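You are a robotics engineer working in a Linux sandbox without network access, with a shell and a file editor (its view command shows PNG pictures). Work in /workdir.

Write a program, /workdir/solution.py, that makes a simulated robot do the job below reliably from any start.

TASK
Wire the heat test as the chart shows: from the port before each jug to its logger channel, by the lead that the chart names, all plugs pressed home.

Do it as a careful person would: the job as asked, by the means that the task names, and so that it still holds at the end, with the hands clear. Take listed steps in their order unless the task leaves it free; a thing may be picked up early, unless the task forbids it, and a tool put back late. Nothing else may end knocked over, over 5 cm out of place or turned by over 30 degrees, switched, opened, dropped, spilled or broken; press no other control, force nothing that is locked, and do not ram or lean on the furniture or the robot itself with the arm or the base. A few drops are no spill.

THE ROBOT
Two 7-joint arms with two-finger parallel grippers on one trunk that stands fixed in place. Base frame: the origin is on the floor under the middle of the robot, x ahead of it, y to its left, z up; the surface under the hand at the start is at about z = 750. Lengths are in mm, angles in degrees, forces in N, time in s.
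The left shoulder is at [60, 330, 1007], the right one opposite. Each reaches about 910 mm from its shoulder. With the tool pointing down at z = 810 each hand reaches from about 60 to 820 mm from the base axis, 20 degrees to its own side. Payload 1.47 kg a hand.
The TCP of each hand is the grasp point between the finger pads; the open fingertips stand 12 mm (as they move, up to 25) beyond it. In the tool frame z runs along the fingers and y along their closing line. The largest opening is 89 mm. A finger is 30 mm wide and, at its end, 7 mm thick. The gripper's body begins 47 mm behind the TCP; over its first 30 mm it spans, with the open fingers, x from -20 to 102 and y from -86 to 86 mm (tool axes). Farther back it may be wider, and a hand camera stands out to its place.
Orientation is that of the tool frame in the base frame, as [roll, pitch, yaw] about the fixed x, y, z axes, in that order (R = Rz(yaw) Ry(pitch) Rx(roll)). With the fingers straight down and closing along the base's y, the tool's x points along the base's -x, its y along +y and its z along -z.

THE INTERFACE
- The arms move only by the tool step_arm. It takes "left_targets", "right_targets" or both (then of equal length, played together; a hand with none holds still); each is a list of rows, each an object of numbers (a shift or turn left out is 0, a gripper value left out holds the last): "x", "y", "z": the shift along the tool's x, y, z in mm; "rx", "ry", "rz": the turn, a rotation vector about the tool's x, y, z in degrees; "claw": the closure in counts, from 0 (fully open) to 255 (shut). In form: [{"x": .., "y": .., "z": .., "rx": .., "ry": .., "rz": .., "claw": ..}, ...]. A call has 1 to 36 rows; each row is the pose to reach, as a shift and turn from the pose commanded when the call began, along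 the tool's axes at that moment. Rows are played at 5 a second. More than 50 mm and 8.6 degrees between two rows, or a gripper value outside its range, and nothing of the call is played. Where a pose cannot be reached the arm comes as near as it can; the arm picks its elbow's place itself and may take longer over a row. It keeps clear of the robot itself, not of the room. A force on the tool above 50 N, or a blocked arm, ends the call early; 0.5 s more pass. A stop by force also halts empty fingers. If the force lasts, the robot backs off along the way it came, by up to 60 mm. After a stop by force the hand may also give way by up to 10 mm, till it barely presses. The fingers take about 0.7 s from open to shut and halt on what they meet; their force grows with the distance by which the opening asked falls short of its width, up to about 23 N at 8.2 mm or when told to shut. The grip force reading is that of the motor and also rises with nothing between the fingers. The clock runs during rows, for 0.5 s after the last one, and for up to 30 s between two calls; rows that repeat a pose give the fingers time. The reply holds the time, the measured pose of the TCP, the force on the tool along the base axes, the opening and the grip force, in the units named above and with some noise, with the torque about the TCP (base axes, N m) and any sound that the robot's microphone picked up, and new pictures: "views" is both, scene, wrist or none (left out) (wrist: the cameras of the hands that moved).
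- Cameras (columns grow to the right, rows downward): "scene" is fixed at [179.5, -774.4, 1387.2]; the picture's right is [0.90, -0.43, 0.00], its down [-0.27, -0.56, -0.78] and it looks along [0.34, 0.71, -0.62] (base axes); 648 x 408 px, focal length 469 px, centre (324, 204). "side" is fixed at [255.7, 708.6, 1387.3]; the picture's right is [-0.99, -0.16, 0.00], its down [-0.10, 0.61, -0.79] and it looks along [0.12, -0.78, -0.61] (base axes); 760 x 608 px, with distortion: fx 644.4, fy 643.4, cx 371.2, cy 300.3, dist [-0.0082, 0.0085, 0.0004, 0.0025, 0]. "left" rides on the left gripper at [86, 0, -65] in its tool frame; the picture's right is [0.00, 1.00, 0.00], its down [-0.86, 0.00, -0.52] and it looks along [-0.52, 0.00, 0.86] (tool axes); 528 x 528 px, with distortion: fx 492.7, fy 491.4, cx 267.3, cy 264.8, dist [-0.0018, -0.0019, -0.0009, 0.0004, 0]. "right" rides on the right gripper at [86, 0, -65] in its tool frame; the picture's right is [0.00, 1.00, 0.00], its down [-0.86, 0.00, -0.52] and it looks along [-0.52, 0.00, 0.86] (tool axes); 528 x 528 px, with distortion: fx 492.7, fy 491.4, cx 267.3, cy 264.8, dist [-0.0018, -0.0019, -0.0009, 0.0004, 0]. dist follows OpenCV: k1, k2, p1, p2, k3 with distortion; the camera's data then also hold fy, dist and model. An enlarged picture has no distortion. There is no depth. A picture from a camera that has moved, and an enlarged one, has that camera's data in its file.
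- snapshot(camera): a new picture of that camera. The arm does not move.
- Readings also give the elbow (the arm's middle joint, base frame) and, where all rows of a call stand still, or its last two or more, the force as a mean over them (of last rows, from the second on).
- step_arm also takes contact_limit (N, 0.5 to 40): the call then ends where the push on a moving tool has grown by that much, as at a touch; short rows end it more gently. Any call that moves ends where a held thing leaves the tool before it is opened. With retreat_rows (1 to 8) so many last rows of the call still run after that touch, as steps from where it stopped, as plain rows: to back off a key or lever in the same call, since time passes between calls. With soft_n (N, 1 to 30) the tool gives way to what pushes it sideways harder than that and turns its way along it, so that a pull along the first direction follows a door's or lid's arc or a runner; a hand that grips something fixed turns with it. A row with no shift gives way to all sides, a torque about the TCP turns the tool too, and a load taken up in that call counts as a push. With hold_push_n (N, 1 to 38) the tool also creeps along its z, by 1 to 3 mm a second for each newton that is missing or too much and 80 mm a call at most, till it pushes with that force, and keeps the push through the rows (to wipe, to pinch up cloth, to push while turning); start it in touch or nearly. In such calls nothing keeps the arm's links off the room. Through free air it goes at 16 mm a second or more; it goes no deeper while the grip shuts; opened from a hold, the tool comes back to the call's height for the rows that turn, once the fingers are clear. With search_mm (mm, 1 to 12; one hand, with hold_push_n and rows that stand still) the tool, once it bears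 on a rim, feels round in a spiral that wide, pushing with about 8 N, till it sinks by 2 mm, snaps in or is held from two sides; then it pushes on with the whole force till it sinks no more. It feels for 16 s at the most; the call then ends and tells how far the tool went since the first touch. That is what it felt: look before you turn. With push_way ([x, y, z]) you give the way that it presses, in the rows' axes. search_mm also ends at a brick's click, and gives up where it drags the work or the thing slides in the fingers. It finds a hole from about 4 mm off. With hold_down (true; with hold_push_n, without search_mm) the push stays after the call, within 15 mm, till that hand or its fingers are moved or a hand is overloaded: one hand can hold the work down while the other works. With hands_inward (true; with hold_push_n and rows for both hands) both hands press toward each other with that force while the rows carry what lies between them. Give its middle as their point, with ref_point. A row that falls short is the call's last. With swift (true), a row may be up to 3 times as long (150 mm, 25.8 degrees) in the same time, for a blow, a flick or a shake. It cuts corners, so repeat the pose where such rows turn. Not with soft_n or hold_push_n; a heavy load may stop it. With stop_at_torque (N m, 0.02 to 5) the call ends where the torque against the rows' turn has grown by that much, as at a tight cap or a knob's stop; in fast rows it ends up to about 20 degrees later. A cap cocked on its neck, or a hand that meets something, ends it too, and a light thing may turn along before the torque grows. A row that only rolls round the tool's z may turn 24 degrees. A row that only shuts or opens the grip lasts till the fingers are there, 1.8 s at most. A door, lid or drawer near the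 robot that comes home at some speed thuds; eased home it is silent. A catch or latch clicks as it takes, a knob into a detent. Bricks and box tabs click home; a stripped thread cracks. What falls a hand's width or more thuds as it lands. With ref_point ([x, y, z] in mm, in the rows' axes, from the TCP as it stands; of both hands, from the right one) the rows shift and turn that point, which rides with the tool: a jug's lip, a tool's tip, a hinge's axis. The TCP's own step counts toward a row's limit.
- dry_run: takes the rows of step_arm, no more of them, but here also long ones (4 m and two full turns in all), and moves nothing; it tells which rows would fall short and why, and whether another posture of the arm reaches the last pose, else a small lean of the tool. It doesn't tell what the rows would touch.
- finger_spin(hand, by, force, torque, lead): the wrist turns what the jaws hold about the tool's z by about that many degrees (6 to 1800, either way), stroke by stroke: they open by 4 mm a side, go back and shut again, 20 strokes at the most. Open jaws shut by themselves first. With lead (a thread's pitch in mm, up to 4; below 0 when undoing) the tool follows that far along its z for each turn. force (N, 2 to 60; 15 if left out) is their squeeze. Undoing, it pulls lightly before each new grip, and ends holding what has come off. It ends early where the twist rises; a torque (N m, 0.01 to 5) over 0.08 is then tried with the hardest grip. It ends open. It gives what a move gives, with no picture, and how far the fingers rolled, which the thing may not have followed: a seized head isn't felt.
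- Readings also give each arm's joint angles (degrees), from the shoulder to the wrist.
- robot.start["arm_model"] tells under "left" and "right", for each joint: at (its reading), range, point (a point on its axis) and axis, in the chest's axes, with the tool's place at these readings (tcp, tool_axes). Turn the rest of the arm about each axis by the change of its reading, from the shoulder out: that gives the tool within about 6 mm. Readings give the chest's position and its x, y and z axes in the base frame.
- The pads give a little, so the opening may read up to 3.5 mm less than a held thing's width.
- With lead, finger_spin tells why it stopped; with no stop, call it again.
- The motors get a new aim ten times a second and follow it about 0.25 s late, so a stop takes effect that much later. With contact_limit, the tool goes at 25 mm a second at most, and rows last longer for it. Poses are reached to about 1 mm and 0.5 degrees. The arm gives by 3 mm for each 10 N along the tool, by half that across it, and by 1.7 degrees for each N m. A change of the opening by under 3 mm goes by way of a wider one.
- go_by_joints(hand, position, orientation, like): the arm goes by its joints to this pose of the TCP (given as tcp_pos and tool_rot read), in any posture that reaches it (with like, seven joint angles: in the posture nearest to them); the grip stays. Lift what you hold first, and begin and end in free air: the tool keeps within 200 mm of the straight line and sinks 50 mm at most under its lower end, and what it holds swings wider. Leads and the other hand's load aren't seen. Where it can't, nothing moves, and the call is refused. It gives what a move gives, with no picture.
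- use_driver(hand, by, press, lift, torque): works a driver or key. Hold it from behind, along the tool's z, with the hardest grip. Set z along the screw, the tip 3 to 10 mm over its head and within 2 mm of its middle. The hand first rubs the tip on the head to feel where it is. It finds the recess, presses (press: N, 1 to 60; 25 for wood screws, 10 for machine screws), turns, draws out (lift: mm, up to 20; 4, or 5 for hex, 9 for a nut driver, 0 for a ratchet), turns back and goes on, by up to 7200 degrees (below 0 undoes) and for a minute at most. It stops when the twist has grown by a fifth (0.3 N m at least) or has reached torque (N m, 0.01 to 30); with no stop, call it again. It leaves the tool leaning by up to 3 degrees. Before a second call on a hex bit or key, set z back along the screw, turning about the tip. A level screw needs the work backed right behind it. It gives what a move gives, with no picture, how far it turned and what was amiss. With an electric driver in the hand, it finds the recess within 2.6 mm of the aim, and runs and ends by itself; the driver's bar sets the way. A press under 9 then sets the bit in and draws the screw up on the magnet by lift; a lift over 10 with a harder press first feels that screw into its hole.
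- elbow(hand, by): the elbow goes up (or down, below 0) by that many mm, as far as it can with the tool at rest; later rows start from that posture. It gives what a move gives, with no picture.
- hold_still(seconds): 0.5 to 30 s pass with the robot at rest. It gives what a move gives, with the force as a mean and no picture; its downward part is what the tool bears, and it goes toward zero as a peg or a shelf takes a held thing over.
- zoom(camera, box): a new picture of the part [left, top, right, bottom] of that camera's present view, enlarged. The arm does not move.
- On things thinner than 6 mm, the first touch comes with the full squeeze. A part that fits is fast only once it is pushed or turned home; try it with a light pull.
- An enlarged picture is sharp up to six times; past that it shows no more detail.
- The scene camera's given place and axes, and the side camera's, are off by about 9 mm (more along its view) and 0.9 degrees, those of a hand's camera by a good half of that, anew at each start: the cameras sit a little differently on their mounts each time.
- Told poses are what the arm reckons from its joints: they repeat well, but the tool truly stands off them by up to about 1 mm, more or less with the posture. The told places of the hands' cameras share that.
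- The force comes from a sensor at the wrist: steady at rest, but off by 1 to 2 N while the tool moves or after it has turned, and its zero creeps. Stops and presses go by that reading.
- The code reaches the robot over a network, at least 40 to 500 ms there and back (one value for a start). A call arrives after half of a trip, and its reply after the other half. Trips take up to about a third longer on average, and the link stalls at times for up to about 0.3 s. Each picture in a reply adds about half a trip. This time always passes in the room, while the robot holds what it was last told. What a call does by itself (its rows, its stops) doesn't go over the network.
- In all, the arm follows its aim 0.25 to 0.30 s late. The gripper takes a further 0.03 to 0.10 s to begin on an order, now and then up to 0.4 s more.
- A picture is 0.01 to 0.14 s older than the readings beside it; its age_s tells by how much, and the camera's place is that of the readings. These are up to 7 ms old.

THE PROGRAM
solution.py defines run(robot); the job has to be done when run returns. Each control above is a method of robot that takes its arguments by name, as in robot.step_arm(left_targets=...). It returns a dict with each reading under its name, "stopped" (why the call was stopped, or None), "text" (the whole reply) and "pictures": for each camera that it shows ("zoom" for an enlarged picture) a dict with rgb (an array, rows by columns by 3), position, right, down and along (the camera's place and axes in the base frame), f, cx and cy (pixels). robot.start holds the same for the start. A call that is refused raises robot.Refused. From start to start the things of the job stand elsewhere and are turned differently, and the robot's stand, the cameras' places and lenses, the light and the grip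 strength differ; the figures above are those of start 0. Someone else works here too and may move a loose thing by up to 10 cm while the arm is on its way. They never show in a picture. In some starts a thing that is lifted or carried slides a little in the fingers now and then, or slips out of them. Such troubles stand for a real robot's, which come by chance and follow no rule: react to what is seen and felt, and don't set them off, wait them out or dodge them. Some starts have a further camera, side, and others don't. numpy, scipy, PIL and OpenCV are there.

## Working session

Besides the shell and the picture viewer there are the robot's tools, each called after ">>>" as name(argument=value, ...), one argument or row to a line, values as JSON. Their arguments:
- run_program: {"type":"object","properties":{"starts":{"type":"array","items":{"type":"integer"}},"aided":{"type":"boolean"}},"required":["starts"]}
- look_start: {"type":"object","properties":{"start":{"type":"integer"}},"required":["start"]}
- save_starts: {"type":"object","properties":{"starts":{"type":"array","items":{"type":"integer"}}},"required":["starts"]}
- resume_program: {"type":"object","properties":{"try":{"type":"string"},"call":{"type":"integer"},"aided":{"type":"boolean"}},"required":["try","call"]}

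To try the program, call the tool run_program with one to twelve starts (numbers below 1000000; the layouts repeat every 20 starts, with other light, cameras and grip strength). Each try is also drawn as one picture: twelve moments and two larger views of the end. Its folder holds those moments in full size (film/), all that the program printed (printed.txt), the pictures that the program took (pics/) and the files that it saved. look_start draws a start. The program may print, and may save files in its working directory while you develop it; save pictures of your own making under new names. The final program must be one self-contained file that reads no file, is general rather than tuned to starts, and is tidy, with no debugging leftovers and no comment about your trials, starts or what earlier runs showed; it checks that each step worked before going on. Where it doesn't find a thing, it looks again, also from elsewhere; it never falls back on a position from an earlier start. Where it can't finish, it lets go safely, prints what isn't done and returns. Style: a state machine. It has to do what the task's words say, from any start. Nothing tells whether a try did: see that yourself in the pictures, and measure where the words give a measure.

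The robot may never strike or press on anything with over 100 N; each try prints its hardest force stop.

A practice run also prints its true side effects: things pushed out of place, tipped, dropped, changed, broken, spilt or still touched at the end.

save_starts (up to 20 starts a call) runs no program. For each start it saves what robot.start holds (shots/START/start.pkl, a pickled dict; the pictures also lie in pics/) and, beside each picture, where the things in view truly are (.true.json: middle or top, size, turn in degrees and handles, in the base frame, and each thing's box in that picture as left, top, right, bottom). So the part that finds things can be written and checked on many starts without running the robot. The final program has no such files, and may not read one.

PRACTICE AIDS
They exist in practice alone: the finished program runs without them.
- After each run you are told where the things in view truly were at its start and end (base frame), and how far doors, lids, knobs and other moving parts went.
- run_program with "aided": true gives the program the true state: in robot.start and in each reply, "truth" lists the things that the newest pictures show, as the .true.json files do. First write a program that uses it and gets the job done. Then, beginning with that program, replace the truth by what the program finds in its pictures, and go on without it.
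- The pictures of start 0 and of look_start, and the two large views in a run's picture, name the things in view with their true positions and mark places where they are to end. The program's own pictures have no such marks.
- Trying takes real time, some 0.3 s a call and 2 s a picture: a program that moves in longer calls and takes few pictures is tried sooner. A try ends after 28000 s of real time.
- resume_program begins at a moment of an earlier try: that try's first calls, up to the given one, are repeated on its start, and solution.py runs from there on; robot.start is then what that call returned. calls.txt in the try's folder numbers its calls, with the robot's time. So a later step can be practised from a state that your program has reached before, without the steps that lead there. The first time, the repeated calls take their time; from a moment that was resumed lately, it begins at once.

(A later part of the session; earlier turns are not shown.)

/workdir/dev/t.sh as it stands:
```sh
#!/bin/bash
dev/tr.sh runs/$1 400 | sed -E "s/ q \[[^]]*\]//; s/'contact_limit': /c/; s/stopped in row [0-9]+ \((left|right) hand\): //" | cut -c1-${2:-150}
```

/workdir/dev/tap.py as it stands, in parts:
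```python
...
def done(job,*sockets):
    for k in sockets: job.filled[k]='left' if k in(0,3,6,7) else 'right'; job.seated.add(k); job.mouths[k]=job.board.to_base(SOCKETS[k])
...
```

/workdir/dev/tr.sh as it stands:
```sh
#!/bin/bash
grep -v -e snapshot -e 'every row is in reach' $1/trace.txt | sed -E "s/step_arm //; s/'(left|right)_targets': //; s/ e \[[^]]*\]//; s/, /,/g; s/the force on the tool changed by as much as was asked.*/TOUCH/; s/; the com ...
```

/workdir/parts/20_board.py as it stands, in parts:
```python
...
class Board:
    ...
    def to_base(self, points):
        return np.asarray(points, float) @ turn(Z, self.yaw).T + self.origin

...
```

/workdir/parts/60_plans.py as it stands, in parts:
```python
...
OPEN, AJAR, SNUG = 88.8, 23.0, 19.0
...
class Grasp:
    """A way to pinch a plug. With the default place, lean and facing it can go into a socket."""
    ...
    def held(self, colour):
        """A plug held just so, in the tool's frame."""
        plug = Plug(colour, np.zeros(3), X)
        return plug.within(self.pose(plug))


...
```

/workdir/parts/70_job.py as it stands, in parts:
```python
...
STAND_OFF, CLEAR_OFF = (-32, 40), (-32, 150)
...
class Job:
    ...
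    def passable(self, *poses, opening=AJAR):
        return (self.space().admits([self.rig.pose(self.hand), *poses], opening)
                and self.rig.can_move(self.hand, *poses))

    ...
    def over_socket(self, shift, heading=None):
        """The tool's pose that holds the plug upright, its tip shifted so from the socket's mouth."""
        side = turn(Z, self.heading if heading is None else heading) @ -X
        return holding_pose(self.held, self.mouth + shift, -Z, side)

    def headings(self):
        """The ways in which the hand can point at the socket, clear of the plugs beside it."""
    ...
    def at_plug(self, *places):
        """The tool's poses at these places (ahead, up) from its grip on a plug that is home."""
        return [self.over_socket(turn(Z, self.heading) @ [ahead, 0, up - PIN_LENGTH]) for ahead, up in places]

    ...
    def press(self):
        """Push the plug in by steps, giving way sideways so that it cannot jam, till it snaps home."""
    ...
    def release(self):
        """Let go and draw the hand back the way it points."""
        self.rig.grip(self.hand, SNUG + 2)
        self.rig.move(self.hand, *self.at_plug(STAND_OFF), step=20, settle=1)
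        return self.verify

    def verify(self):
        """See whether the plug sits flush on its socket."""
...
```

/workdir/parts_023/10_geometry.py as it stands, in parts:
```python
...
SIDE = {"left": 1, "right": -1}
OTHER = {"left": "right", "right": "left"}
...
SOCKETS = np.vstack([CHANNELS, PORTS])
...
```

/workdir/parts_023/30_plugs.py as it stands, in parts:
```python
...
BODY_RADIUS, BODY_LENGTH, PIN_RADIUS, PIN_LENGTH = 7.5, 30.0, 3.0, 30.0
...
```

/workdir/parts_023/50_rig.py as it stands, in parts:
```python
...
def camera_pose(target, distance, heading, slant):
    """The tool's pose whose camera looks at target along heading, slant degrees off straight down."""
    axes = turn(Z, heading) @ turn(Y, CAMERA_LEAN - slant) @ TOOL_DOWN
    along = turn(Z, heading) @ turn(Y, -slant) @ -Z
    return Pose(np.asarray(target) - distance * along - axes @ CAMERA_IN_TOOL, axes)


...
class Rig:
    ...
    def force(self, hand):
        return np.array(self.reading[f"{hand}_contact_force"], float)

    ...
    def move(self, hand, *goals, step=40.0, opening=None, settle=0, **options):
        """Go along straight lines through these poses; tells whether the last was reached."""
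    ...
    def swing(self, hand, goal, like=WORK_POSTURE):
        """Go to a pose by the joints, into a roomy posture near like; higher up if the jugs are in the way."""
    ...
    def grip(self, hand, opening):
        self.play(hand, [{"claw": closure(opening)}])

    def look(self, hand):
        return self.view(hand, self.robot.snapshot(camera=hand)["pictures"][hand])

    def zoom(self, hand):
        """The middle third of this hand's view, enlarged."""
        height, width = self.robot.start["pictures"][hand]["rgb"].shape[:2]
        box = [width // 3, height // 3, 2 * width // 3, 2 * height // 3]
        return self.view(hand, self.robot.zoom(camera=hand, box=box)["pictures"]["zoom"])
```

View /workdir/v/m.png

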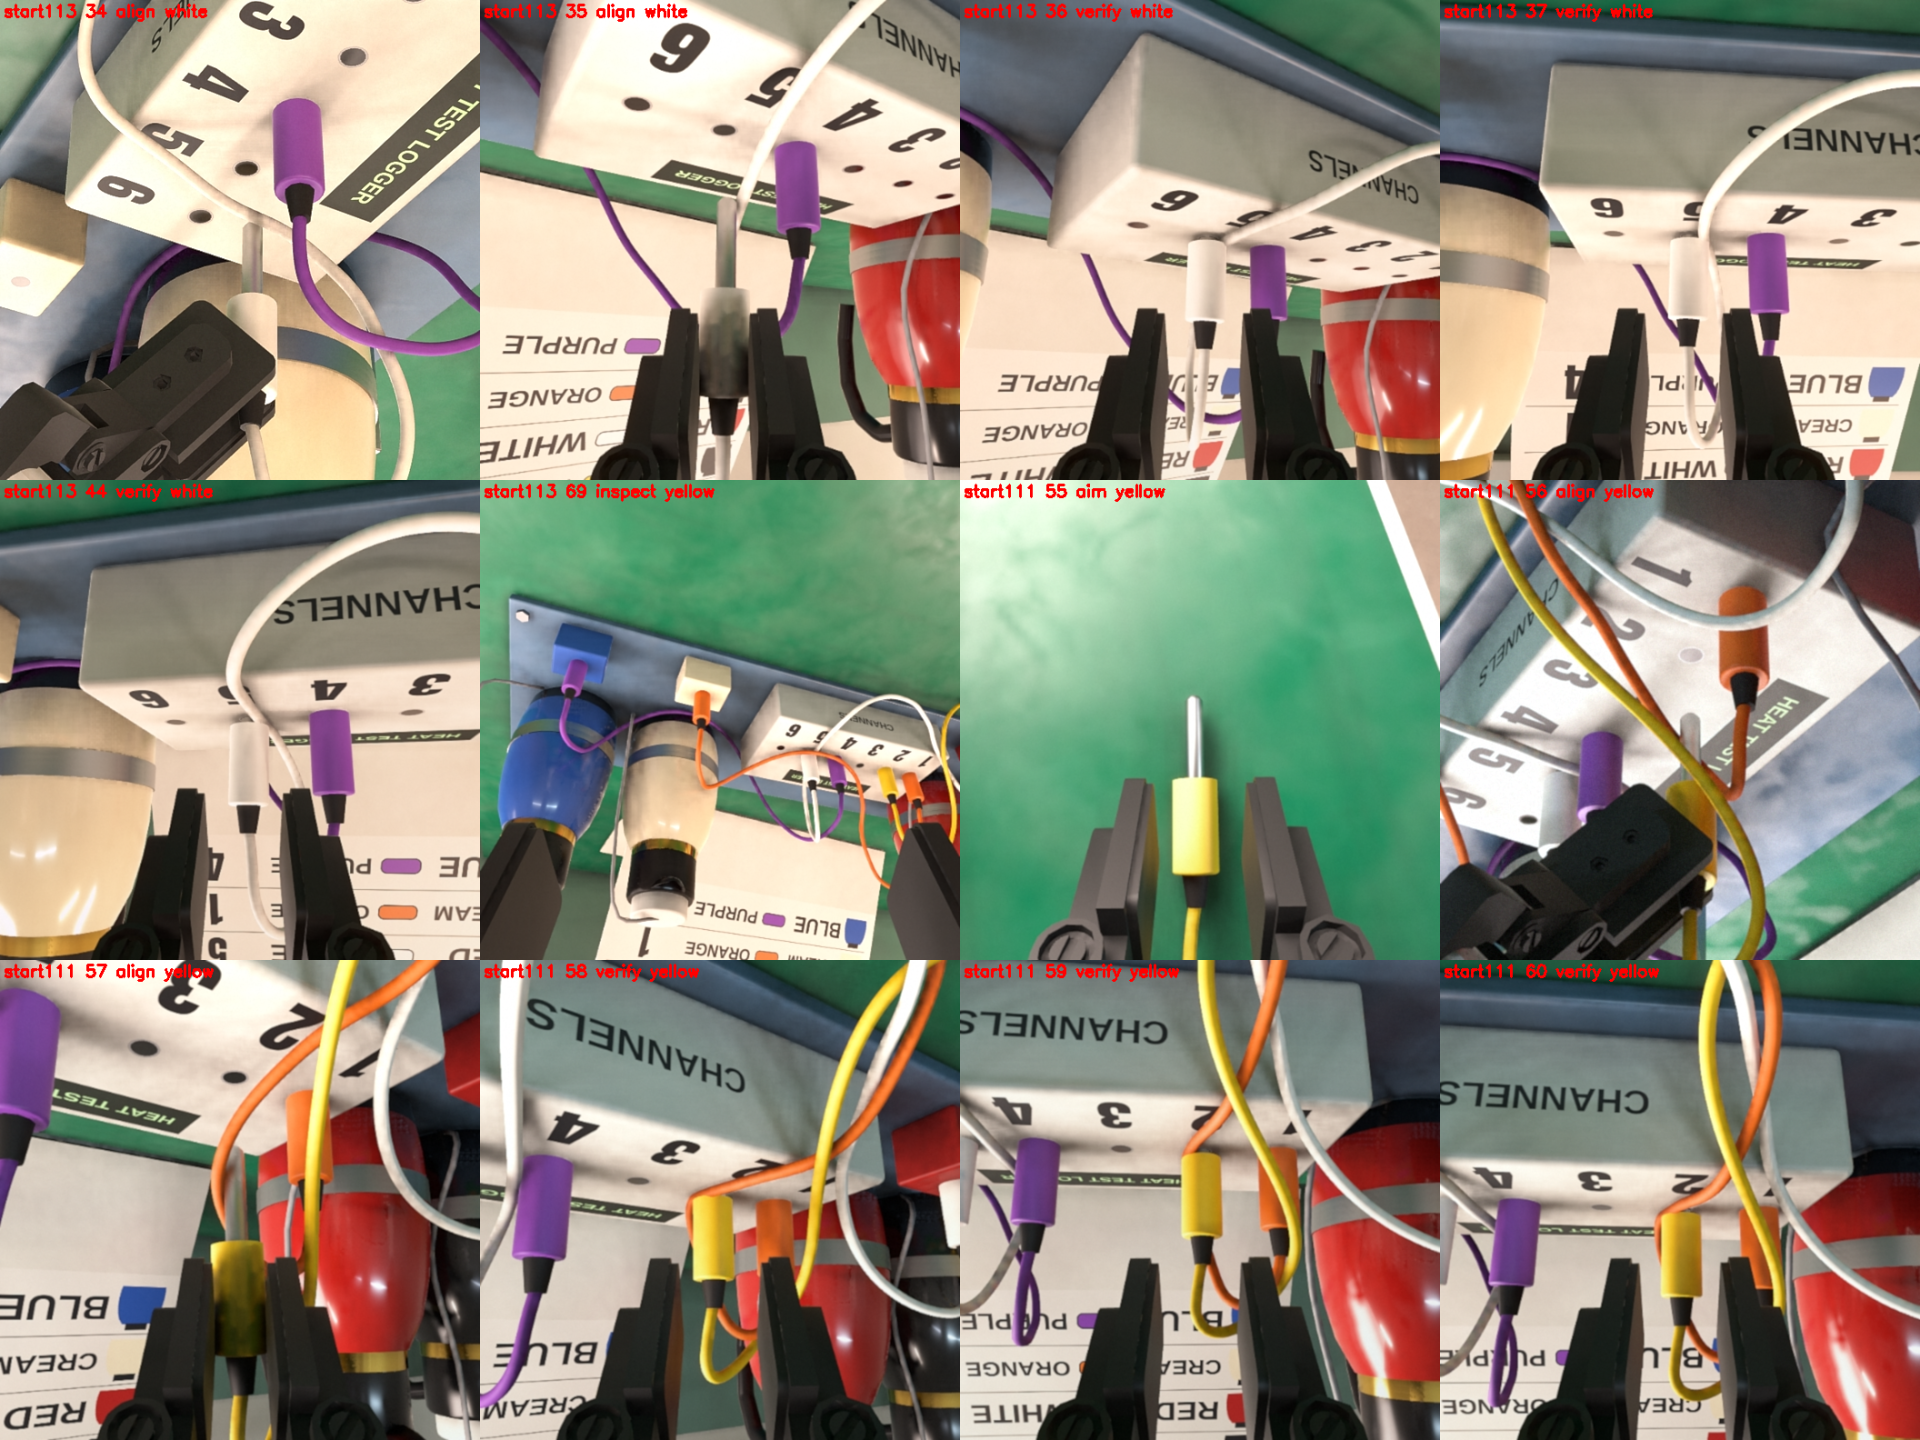

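```bash
cd /workdir; cat dev/mkres.py dev/x_hold.py; for s in 113 111; do dev/t.sh 027_start$s 150 | awk '/== regrip/{exit} {a[NR]=$0} END{for(i=NR-28;i<NR;i++)print a[i]}'; done
```

```text
# mkres.py run xfile : builds a resume solution
import sys,pickle,base64,glob,zlib
log,ex=pickle.load(open('runs/'+sys.argv[1]+'/log.pkl','rb'))
st={k:v for k,v in ex['start'].items() if k not in('truth',)}
st['pictures']={h:{k:v for k,v in st['pictures'][h].items() if k!='rgb'}|{'rgb':__import__('numpy').zeros((528,528,3),'uint8')} for h in('left','right')}
blob=base64.b64encode(zlib.compress(pickle.dumps(dict(start=st,board=ex['board'],mounts=ex['mounts'],gains=ex.get('gains')))))
src=''.join(open(f).read() for f in sorted(glob.glob('parts/*.py'))+['dev/tap.py'])
src+=f"\nimport base64,zlib\nOLD=_pickle.loads(zlib.decompress(base64.b64decode({blob!r})))\n"+open(sys.argv[2]).read()
open('solution.py','w').write(src)
def main(job,tap):
    rig=job.rig; h=job.hand='right'; done(job,9,3,8,0,7); job.filled[4]='right'; job.socket=4; job.colour='white'
    job.mouth=job.mouths[4]=job.board.to_base(SOCKETS[4]+[0,-1.5,-.5]); job.grasp=Grasp(); job.held=Grasp().held('white'); job.heading=job.board.yaw+5
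    pose=camera_pose(job.mouth+10*Z,380,-70,58); rig.swing('left',pose); rig.move('left',pose,settle=1)
    def pic(t): tap.tag=t; rig.zoom('left'); rig.look('right')
    rig.move(h,*job.at_plug(STAND_OFF),opening=SNUG); pic('before')
    rig.move(h,*job.at_plug((-4,10),(-4,-7)),step=2,contact_limit=3); print('touch',rig.pose(h).place-job.at_plug((0,0))[0].place,rig.force(h))
    rig.move(h,*job.at_plug((-4,-4),(26,-4),(26,-2)),step=3,contact_limit=12); print(rig.pose(h).place-job.at_plug((0,0))[0].place,rig.force(h)); pic('combed')
    rig.grip(h,0); pic('gripped')
    rig.move(h,rig.pose(h).shifted(-9*Z),step=1,contact_limit=20); print(rig.pose(h).place-job.at_plug((0,0))[0].place,rig.force(h),rig.width(h)); pic('pushed')
    rig.grip(h,SNUG); rig.move(h,*job.at_plug((26,8),STAND_OFF),step=10,settle=1); pic('after')
    print(job.fit_standing(rig.look(h),'white',4))
211 go_by_joints left {} t 416.0 [363.9,650.3,1053.0] [-179.9,-21.3,120.0] F [0.4,-0.4,-0.3] w 88.8 
     fit white [  1.3 -44.5 106.9] head 106 tilt 1.0 s 0.63 moved [-0.4  0.1 -0.1] 
     mouth [ 0.1 -0.5 -0.3] held [-8.5 -0.3 20.8] 45.2
== enter white right 4 
213 right {4,c6} t 418.2 [549.6,-25.7,874.1] [-178.2,44.8,-146.8] F [-0.2,-0.3,0.2] w 14.7 
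214 right {10,c11} t 421.0 [548.7,-26.2,860.5] [-178.3,44.8,-146.9] F [0.2,0.6,0.0] w 14.7 
== press white right 4 
215 right {4} t 422.6 [549.0,-26.0,857.5] [-178.3,44.9,-146.9] F [-0.9,0.0,2.8] w 14.7 
216 right {4} t 424.2 [549.0,-25.9,854.2] [-178.2,44.9,-146.8] F [-0.7,-0.3,2.9] w 14.7 
217 right {4} t 425.8 [549.1,-26.0,850.6] [-178.3,45.0,-146.8] F [-1.1,0.2,4.3] w 14.7 
218 right {4} t 427.4 [549.4,-25.6,849.5] [-178.4,45.3,-146.9] F [-1.2,0.2,7.5] w 14.7 
219 right {4} t 429.0 [549.9,-25.2,847.6] [-178.4,45.7,-146.9] F [-1.0,-0.2,11.9] w 14.7 
220 right {4} t 430.7 [549.8,-25.4,842.4] [-178.4,45.7,-147.0] F [-0.2,0.2,9.2] w 14.7 
221 right {4} t 432.3 [549.9,-25.4,841.0] [-178.5,45.8,-147.0] F [-2.0,-0.6,13.2] w 14.7 
222 right {4} t 433.9 [549.8,-25.4,840.5] [-178.5,46.2,-147.0] F [-2.2,-1.4,17.7] w 14.7 
223 right {4} t 435.5 [550.5,-25.2,839.9] [-178.6,46.6,-147.2] F [-4.1,-2.4,21.8] w 14.7 
224 right {4} t 437.1 [550.5,-25.1,839.4] [-178.7,46.7,-147.2] F [-3.6,-2.4,22.7] w 14.7 
225 right {4} t 438.7 [550.3,-25.3,838.4] [-178.6,46.9,-147.2] F [-2.1,-1.6,23.1] w 14.7 
226 right {4} t 440.4 [550.3,-25.4,837.9] [-178.7,46.9,-147.1] F [-2.5,-1.0,23.8] w 14.7 
227 right {4} t 442.0 [550.1,-25.3,838.2] [-178.7,47.0,-147.1] F [-1.1,-0.5,23.8] w 14.7 
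228 right {4} t 443.6 [549.8,-25.3,836.0] [-178.7,47.0,-147.1] F [-0.9,-0.3,22.6] w 14.7 ['heard: snap']
229 right {4} t 445.2 [549.7,-25.4,835.9] [-178.7,47.1,-147.2] F [-1.9,-1.1,25.8] w 14.7 
230 right {4} t 446.8 [549.7,-25.6,836.3] [-178.5,46.7,-147.0] F [1.2,0.9,18.1] w 14.7 
== release white right 4 
231 right {1} t 448.4 [549.5,-25.5,836.4] [-178.6,46.7,-147.0] F [0.0,-0.1,0.0] w 20.8 
232 right {4} t 450.0 [519.4,-45.1,866.2] [-178.3,43.0,-146.8] F [0.1,0.1,-0.1] w 20.8 
== verify white right 4 
     fit white [  0.1 -46.   57.3] head -90 tilt 0.1 s 0.96 moved [-0.  -0.5 -0.4] 
     fit yellow [ -0.8  45.1 107.7] head -35 tilt 0.6 s 0.76 moved [ 0.4 -0.8  0.2] 
     mouth [-0.4  0.  -0.6] held [-7.8 -0.7 19. ] 45.3
== enter yellow right 1 
363 right {4,c6} t 655.1 [598.1,15.1,874.1] [179.3,45.0,-149.0] F [-0.5,0.1,0.0] w 14.8 
364 right {10,c11} t 657.8 [598.6,13.9,861.5] [179.4,44.7,-149.0] F [1.9,0.3,1.1] w 14.8 
== press yellow right 1 
365 right {4} t 659.3 [598.6,14.2,857.7] [179.4,44.6,-148.9] F [0.7,0.2,1.5] w 14.8 
366 right {4} t 660.9 [599.0,14.0,855.5] [179.3,44.7,-149.0] F [-0.9,-0.4,4.9] w 14.8 
367 right {4} t 662.4 [599.0,14.1,851.6] [179.3,44.7,-149.0] F [-0.3,-0.3,4.5] w 14.8 
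368 right {4} t 663.9 [599.1,14.0,849.1] [179.2,44.8,-149.1] F [-1.1,-0.9,7.2] w 14.8 
369 right {4} t 665.4 [599.1,13.9,847.6] [179.3,45.2,-149.1] F [-0.7,-0.9,10.3] w 14.8 
370 right {4} t 666.9 [599.5,14.0,844.1] [179.4,45.2,-149.0] F [-0.3,-0.6,9.9] w 14.8 
371 right {4} t 668.4 [599.7,14.0,840.9] [179.3,45.4,-149.0] F [-0.1,-0.3,11.8] w 14.8 
372 right {4} t 669.9 [599.7,13.9,840.1] [179.3,45.6,-149.0] F [-1.4,-0.9,16.3] w 14.8 
373 right {4} t 671.4 [600.0,14.1,839.6] [179.3,46.0,-149.2] F [-1.3,-1.6,20.1] w 14.8 
374 right {4} t 672.9 [600.3,13.9,839.1] [179.2,46.1,-149.1] F [-2.3,-1.2,21.7] w 14.8 
375 right {4} t 674.4 [600.4,13.9,838.7] [179.1,46.4,-149.1] F [-2.1,-0.7,24.2] w 14.8 
376 right {4} t 676.0 [600.3,14.0,838.6] [179.2,46.4,-149.2] F [-1.7,-1.2,24.2] w 14.8 
377 right {4} t 677.5 [600.4,14.1,838.2] [179.6,46.7,-148.6] F [-0.5,-0.3,25.0] w 14.8 
378 right {4} t 679.0 [600.4,14.0,837.9] [179.6,46.8,-148.6] F [-1.0,-0.4,26.1] w 14.8 
379 right {4} t 680.5 [600.4,14.0,837.8] [179.6,46.8,-148.6] F [-1.1,-0.5,26.2] w 14.8 
380 right {4} t 682.0 [600.4,14.0,837.8] [179.6,46.8,-148.6] F [-1.0,-0.4,26.2] w 14.8 
381 right {4} t 683.5 [600.2,14.0,837.9] [179.8,46.4,-148.5] F [1.8,0.6,18.7] w 14.8 
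== release yellow right 1 
382 right {1} t 685.5 [599.7,13.7,838.6] [179.8,46.4,-148.5] F [0.3,-0.3,-0.1] w 20.8 
383 right {4} t 687.0 [568.6,-2.9,865.4] [179.6,42.7,-148.5] F [0.3,0.0,0.1] w 20.8 
== verify yellow right 1 
     fit yellow [-0.3 44.7 57.4] head -90 tilt 0.1 s 1.13 moved [ 0.1 -0.3  0.1] 
```

```bash
cd /workdir; sed -i "s/board=ex\['board'\],mounts/board=ex['board'],boards=ex.get('boards',{}),mounts/" dev/mkres.py; cat > dev/x_twist.py <<'E'
def main(job,tap):
    rig=job.rig; h=job.hand=CASE['hand']; job.board=job.boards[h]; done(job,*CASE['done']); k=job.socket=CASE['socket']; job.filled[k]=h; job.colour=CASE['colour']
    job.mouth=job.mouths[k]=job.board.to_base(SOCKETS[k]+[0,-.3,-.4]); job.grasp=Grasp(); job.held=Grasp().held(job.colour)
    o=OTHER[h]; pose=camera_pose(job.mouth+20*Z,420,75*SIDE[h],50); rig.swing(o,pose); rig.move(o,pose,settle=1)
    def pic(t): tap.tag=t; rig.zoom(o); rig.look(h)
    H=sorted(job.headings()); print(np.round(H)); ends=[H[0],H[-1]][::CASE['way']]
    for n in range(3):
        job.verify(); proud=job.plug.shoulder[2]-job.mouth[2]; print('proud',proud)
        if proud<1.3: break
        job.mouth=np.r_[job.plug.shoulder[:2],job.mouth[2]]
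        job.heading=ends[n%2]
        print('go',rig.move(h,*job.at_plug(STAND_OFF),opening=SNUG),rig.move(h,*job.at_plug((0,proud)),step=3,contact_limit=12)); rig.grip(h,0)
        print('pull',rig.move(h,*job.at_plug((0,20)),step=2,contact_limit=32),rig.force(h)); pic('pulled')
        path=[job.over_socket((up-PIN_LENGTH)*Z,hd) for up,hd in zip(np.linspace(18,4,12),np.linspace(ends[n%2],ends[1-n%2],12))]
        print('can',job.passable(*path,opening=15))
        print('twist',rig.move(h,*path,step=2,contact_limit=30),rig.force(h)); job.heading=ends[1-n%2]; pic('twisted')
        job.press(); job.release()
    job.verify()
E
mk(){ (echo "CASE=$2"; cat dev/${3:-x_twist.py}) > /tmp/x.py; python3 dev/mkres.py $1 /tmp/x.py; }; declare -f mk > dev/mk.sh
mk 027_start113 "dict(hand='right',socket=4,colour='white',done=(9,3,7),way=1)"
```

```text
(no output)
```

>>> resume_program(
  try="027_start113",
  call=232,
)

```text
start 113: the program ran to its end; ended at 488 s after 23 calls; force stops 0; side effects: none; picture: runs/028_start113/film.png
truly, at the start (base frame, mm): yellow lead middle [346.0, 74.0, 753.0]; yellow plug middle [346.0, 359.0, 757.0], turned 0.0 degrees; yellow plug middle [342.0, -211.0, 757.0], turned 179.0 degrees; white lead middle [387.0, 11.0, 753.0]; white plug middle [381.0, 296.0, 757.0], turned 1.0 degrees; white plug middle [388.0, -274.0, 757.0], turned -180.0 degrees; orange lead middle [422.0, 73.0, 753.0]; orange plug middle [416.0, 358.0, 757.0], turned 1.0 degrees; orange plug middle [424.0, -212.0, 757.0], turned -180.0 degrees; purple lead middle [475.0, 48.0, 753.0]; purple plug middle [481.0, 333.0, 757.0], turned -1.0 degrees; purple plug middle [465.0, -237.0, 757.0], turned 178.0 degrees
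truly, at the end (base frame, mm): yellow lead middle [346.0, 74.0, 753.0]; yellow plug middle [346.0, 359.0, 757.0], turned 0.0 degrees; yellow plug middle [342.0, -211.0, 757.0], turned 179.0 degrees; white lead middle [547.0, 52.0, 825.0]; white plug middle [539.0, 195.0, 793.0], turned -23.0 degrees; white plug middle [567.0, -15.0, 809.0], turned -118.0 degrees; orange lead middle [422.0, 73.0, 753.0]; orange plug middle [416.0, 358.0, 757.0], turned 1.0 degrees; orange plug middle [424.0, -212.0, 758.0], turned 179.0 degrees; purple lead middle [606.0, -101.0, 814.0]; purple plug middle [567.0, 15.0, 809.0], turned -41.0 degrees; purple plug middle [539.0, -245.0, 793.0], turned 150.0 degrees; wiring chart middle [911.0, 49.0, 926.0], turned -97.0 degrees
[-10.   5.  15.  24.  32.  42.  52.  65.]
proud 2.453669307121004
go True True
pull True [ 1.5 -0.2  0.7]
can True
twist True [-2.1  0.5  9.9]
proud -0.2565626600288624
verify press release verify verify | t 487.2 calls 22 pics 7 {'pop': 1, 'snap': 1} 2.5/0.96 -0.3/1.10 -0.2/1.10
```

```bash
cd /workdir; . dev/mk.sh; mk 027_start111 "dict(hand='right',socket=1,colour='yellow',done=(9,3,7,4,8,0,6),way=1)"
```

```text
(no output)
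```

>>> resume_program(
  try="027_start111",
  call=383,
)

```text
start 111: the program ran to its end; ended at 687 s after 5 calls; force stops 0; side effects: none; picture: runs/029_start111/film.png
truly, at the start (base frame, mm): yellow lead middle [430.0, 53.0, 753.0]; yellow plug middle [440.0, 337.0, 757.0], turned 179.0 degrees; yellow plug middle [427.0, -232.0, 757.0], turned 7.0 degrees; white lead middle [413.0, -54.0, 753.0]; white plug middle [427.0, 228.0, 757.0], turned 0.0 degrees; white plug middle [387.0, -336.0, 757.0], turned 175.0 degrees; orange lead middle [468.0, -37.0, 753.0]; orange plug middle [470.0, 248.0, 757.0], turned 0.0 degrees; orange plug middle [461.0, -322.0, 757.0], turned 179.0 degrees; purple lead middle [524.0, -9.0, 753.0]; purple plug middle [527.0, 276.0, 757.0], turned -1.0 degrees; purple plug middle [516.0, -294.0, 757.0], turned 178.0 degrees
truly, at the end (base frame, mm): yellow lead middle [587.0, 127.0, 786.0]; yellow plug middle [612.0, 331.0, 765.0], turned 43.0 degrees; yellow plug middle [617.0, 25.0, 810.0], turned 58.0 degrees; white lead middle [570.0, 10.0, 807.0]; white plug middle [589.0, 145.0, 793.0], turned -25.0 degrees; white plug middle [617.0, -65.0, 809.0], turned -176.0 degrees; orange lead middle [583.0, -13.0, 797.0]; orange plug middle [615.0, 89.0, 766.0], turned -102.0 degrees; orange plug middle [589.0, -185.0, 793.0], turned 150.0 degrees; purple lead middle [657.0, -153.0, 816.0]; purple plug middle [617.0, -35.0, 809.0], turned -20.0 degrees; purple plug middle [589.0, -295.0, 793.0], turned 149.0 degrees; wiring chart middle [944.0, -73.0, 926.0], turned -89.0 degrees
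[-10.   5.  15.  24.  32.  42.  52.  65.]
proud -0.20882058518361646
verify verify | t 685.9 calls 4 pics 2 {} -0.2/1.03 -0.2/1.04
```

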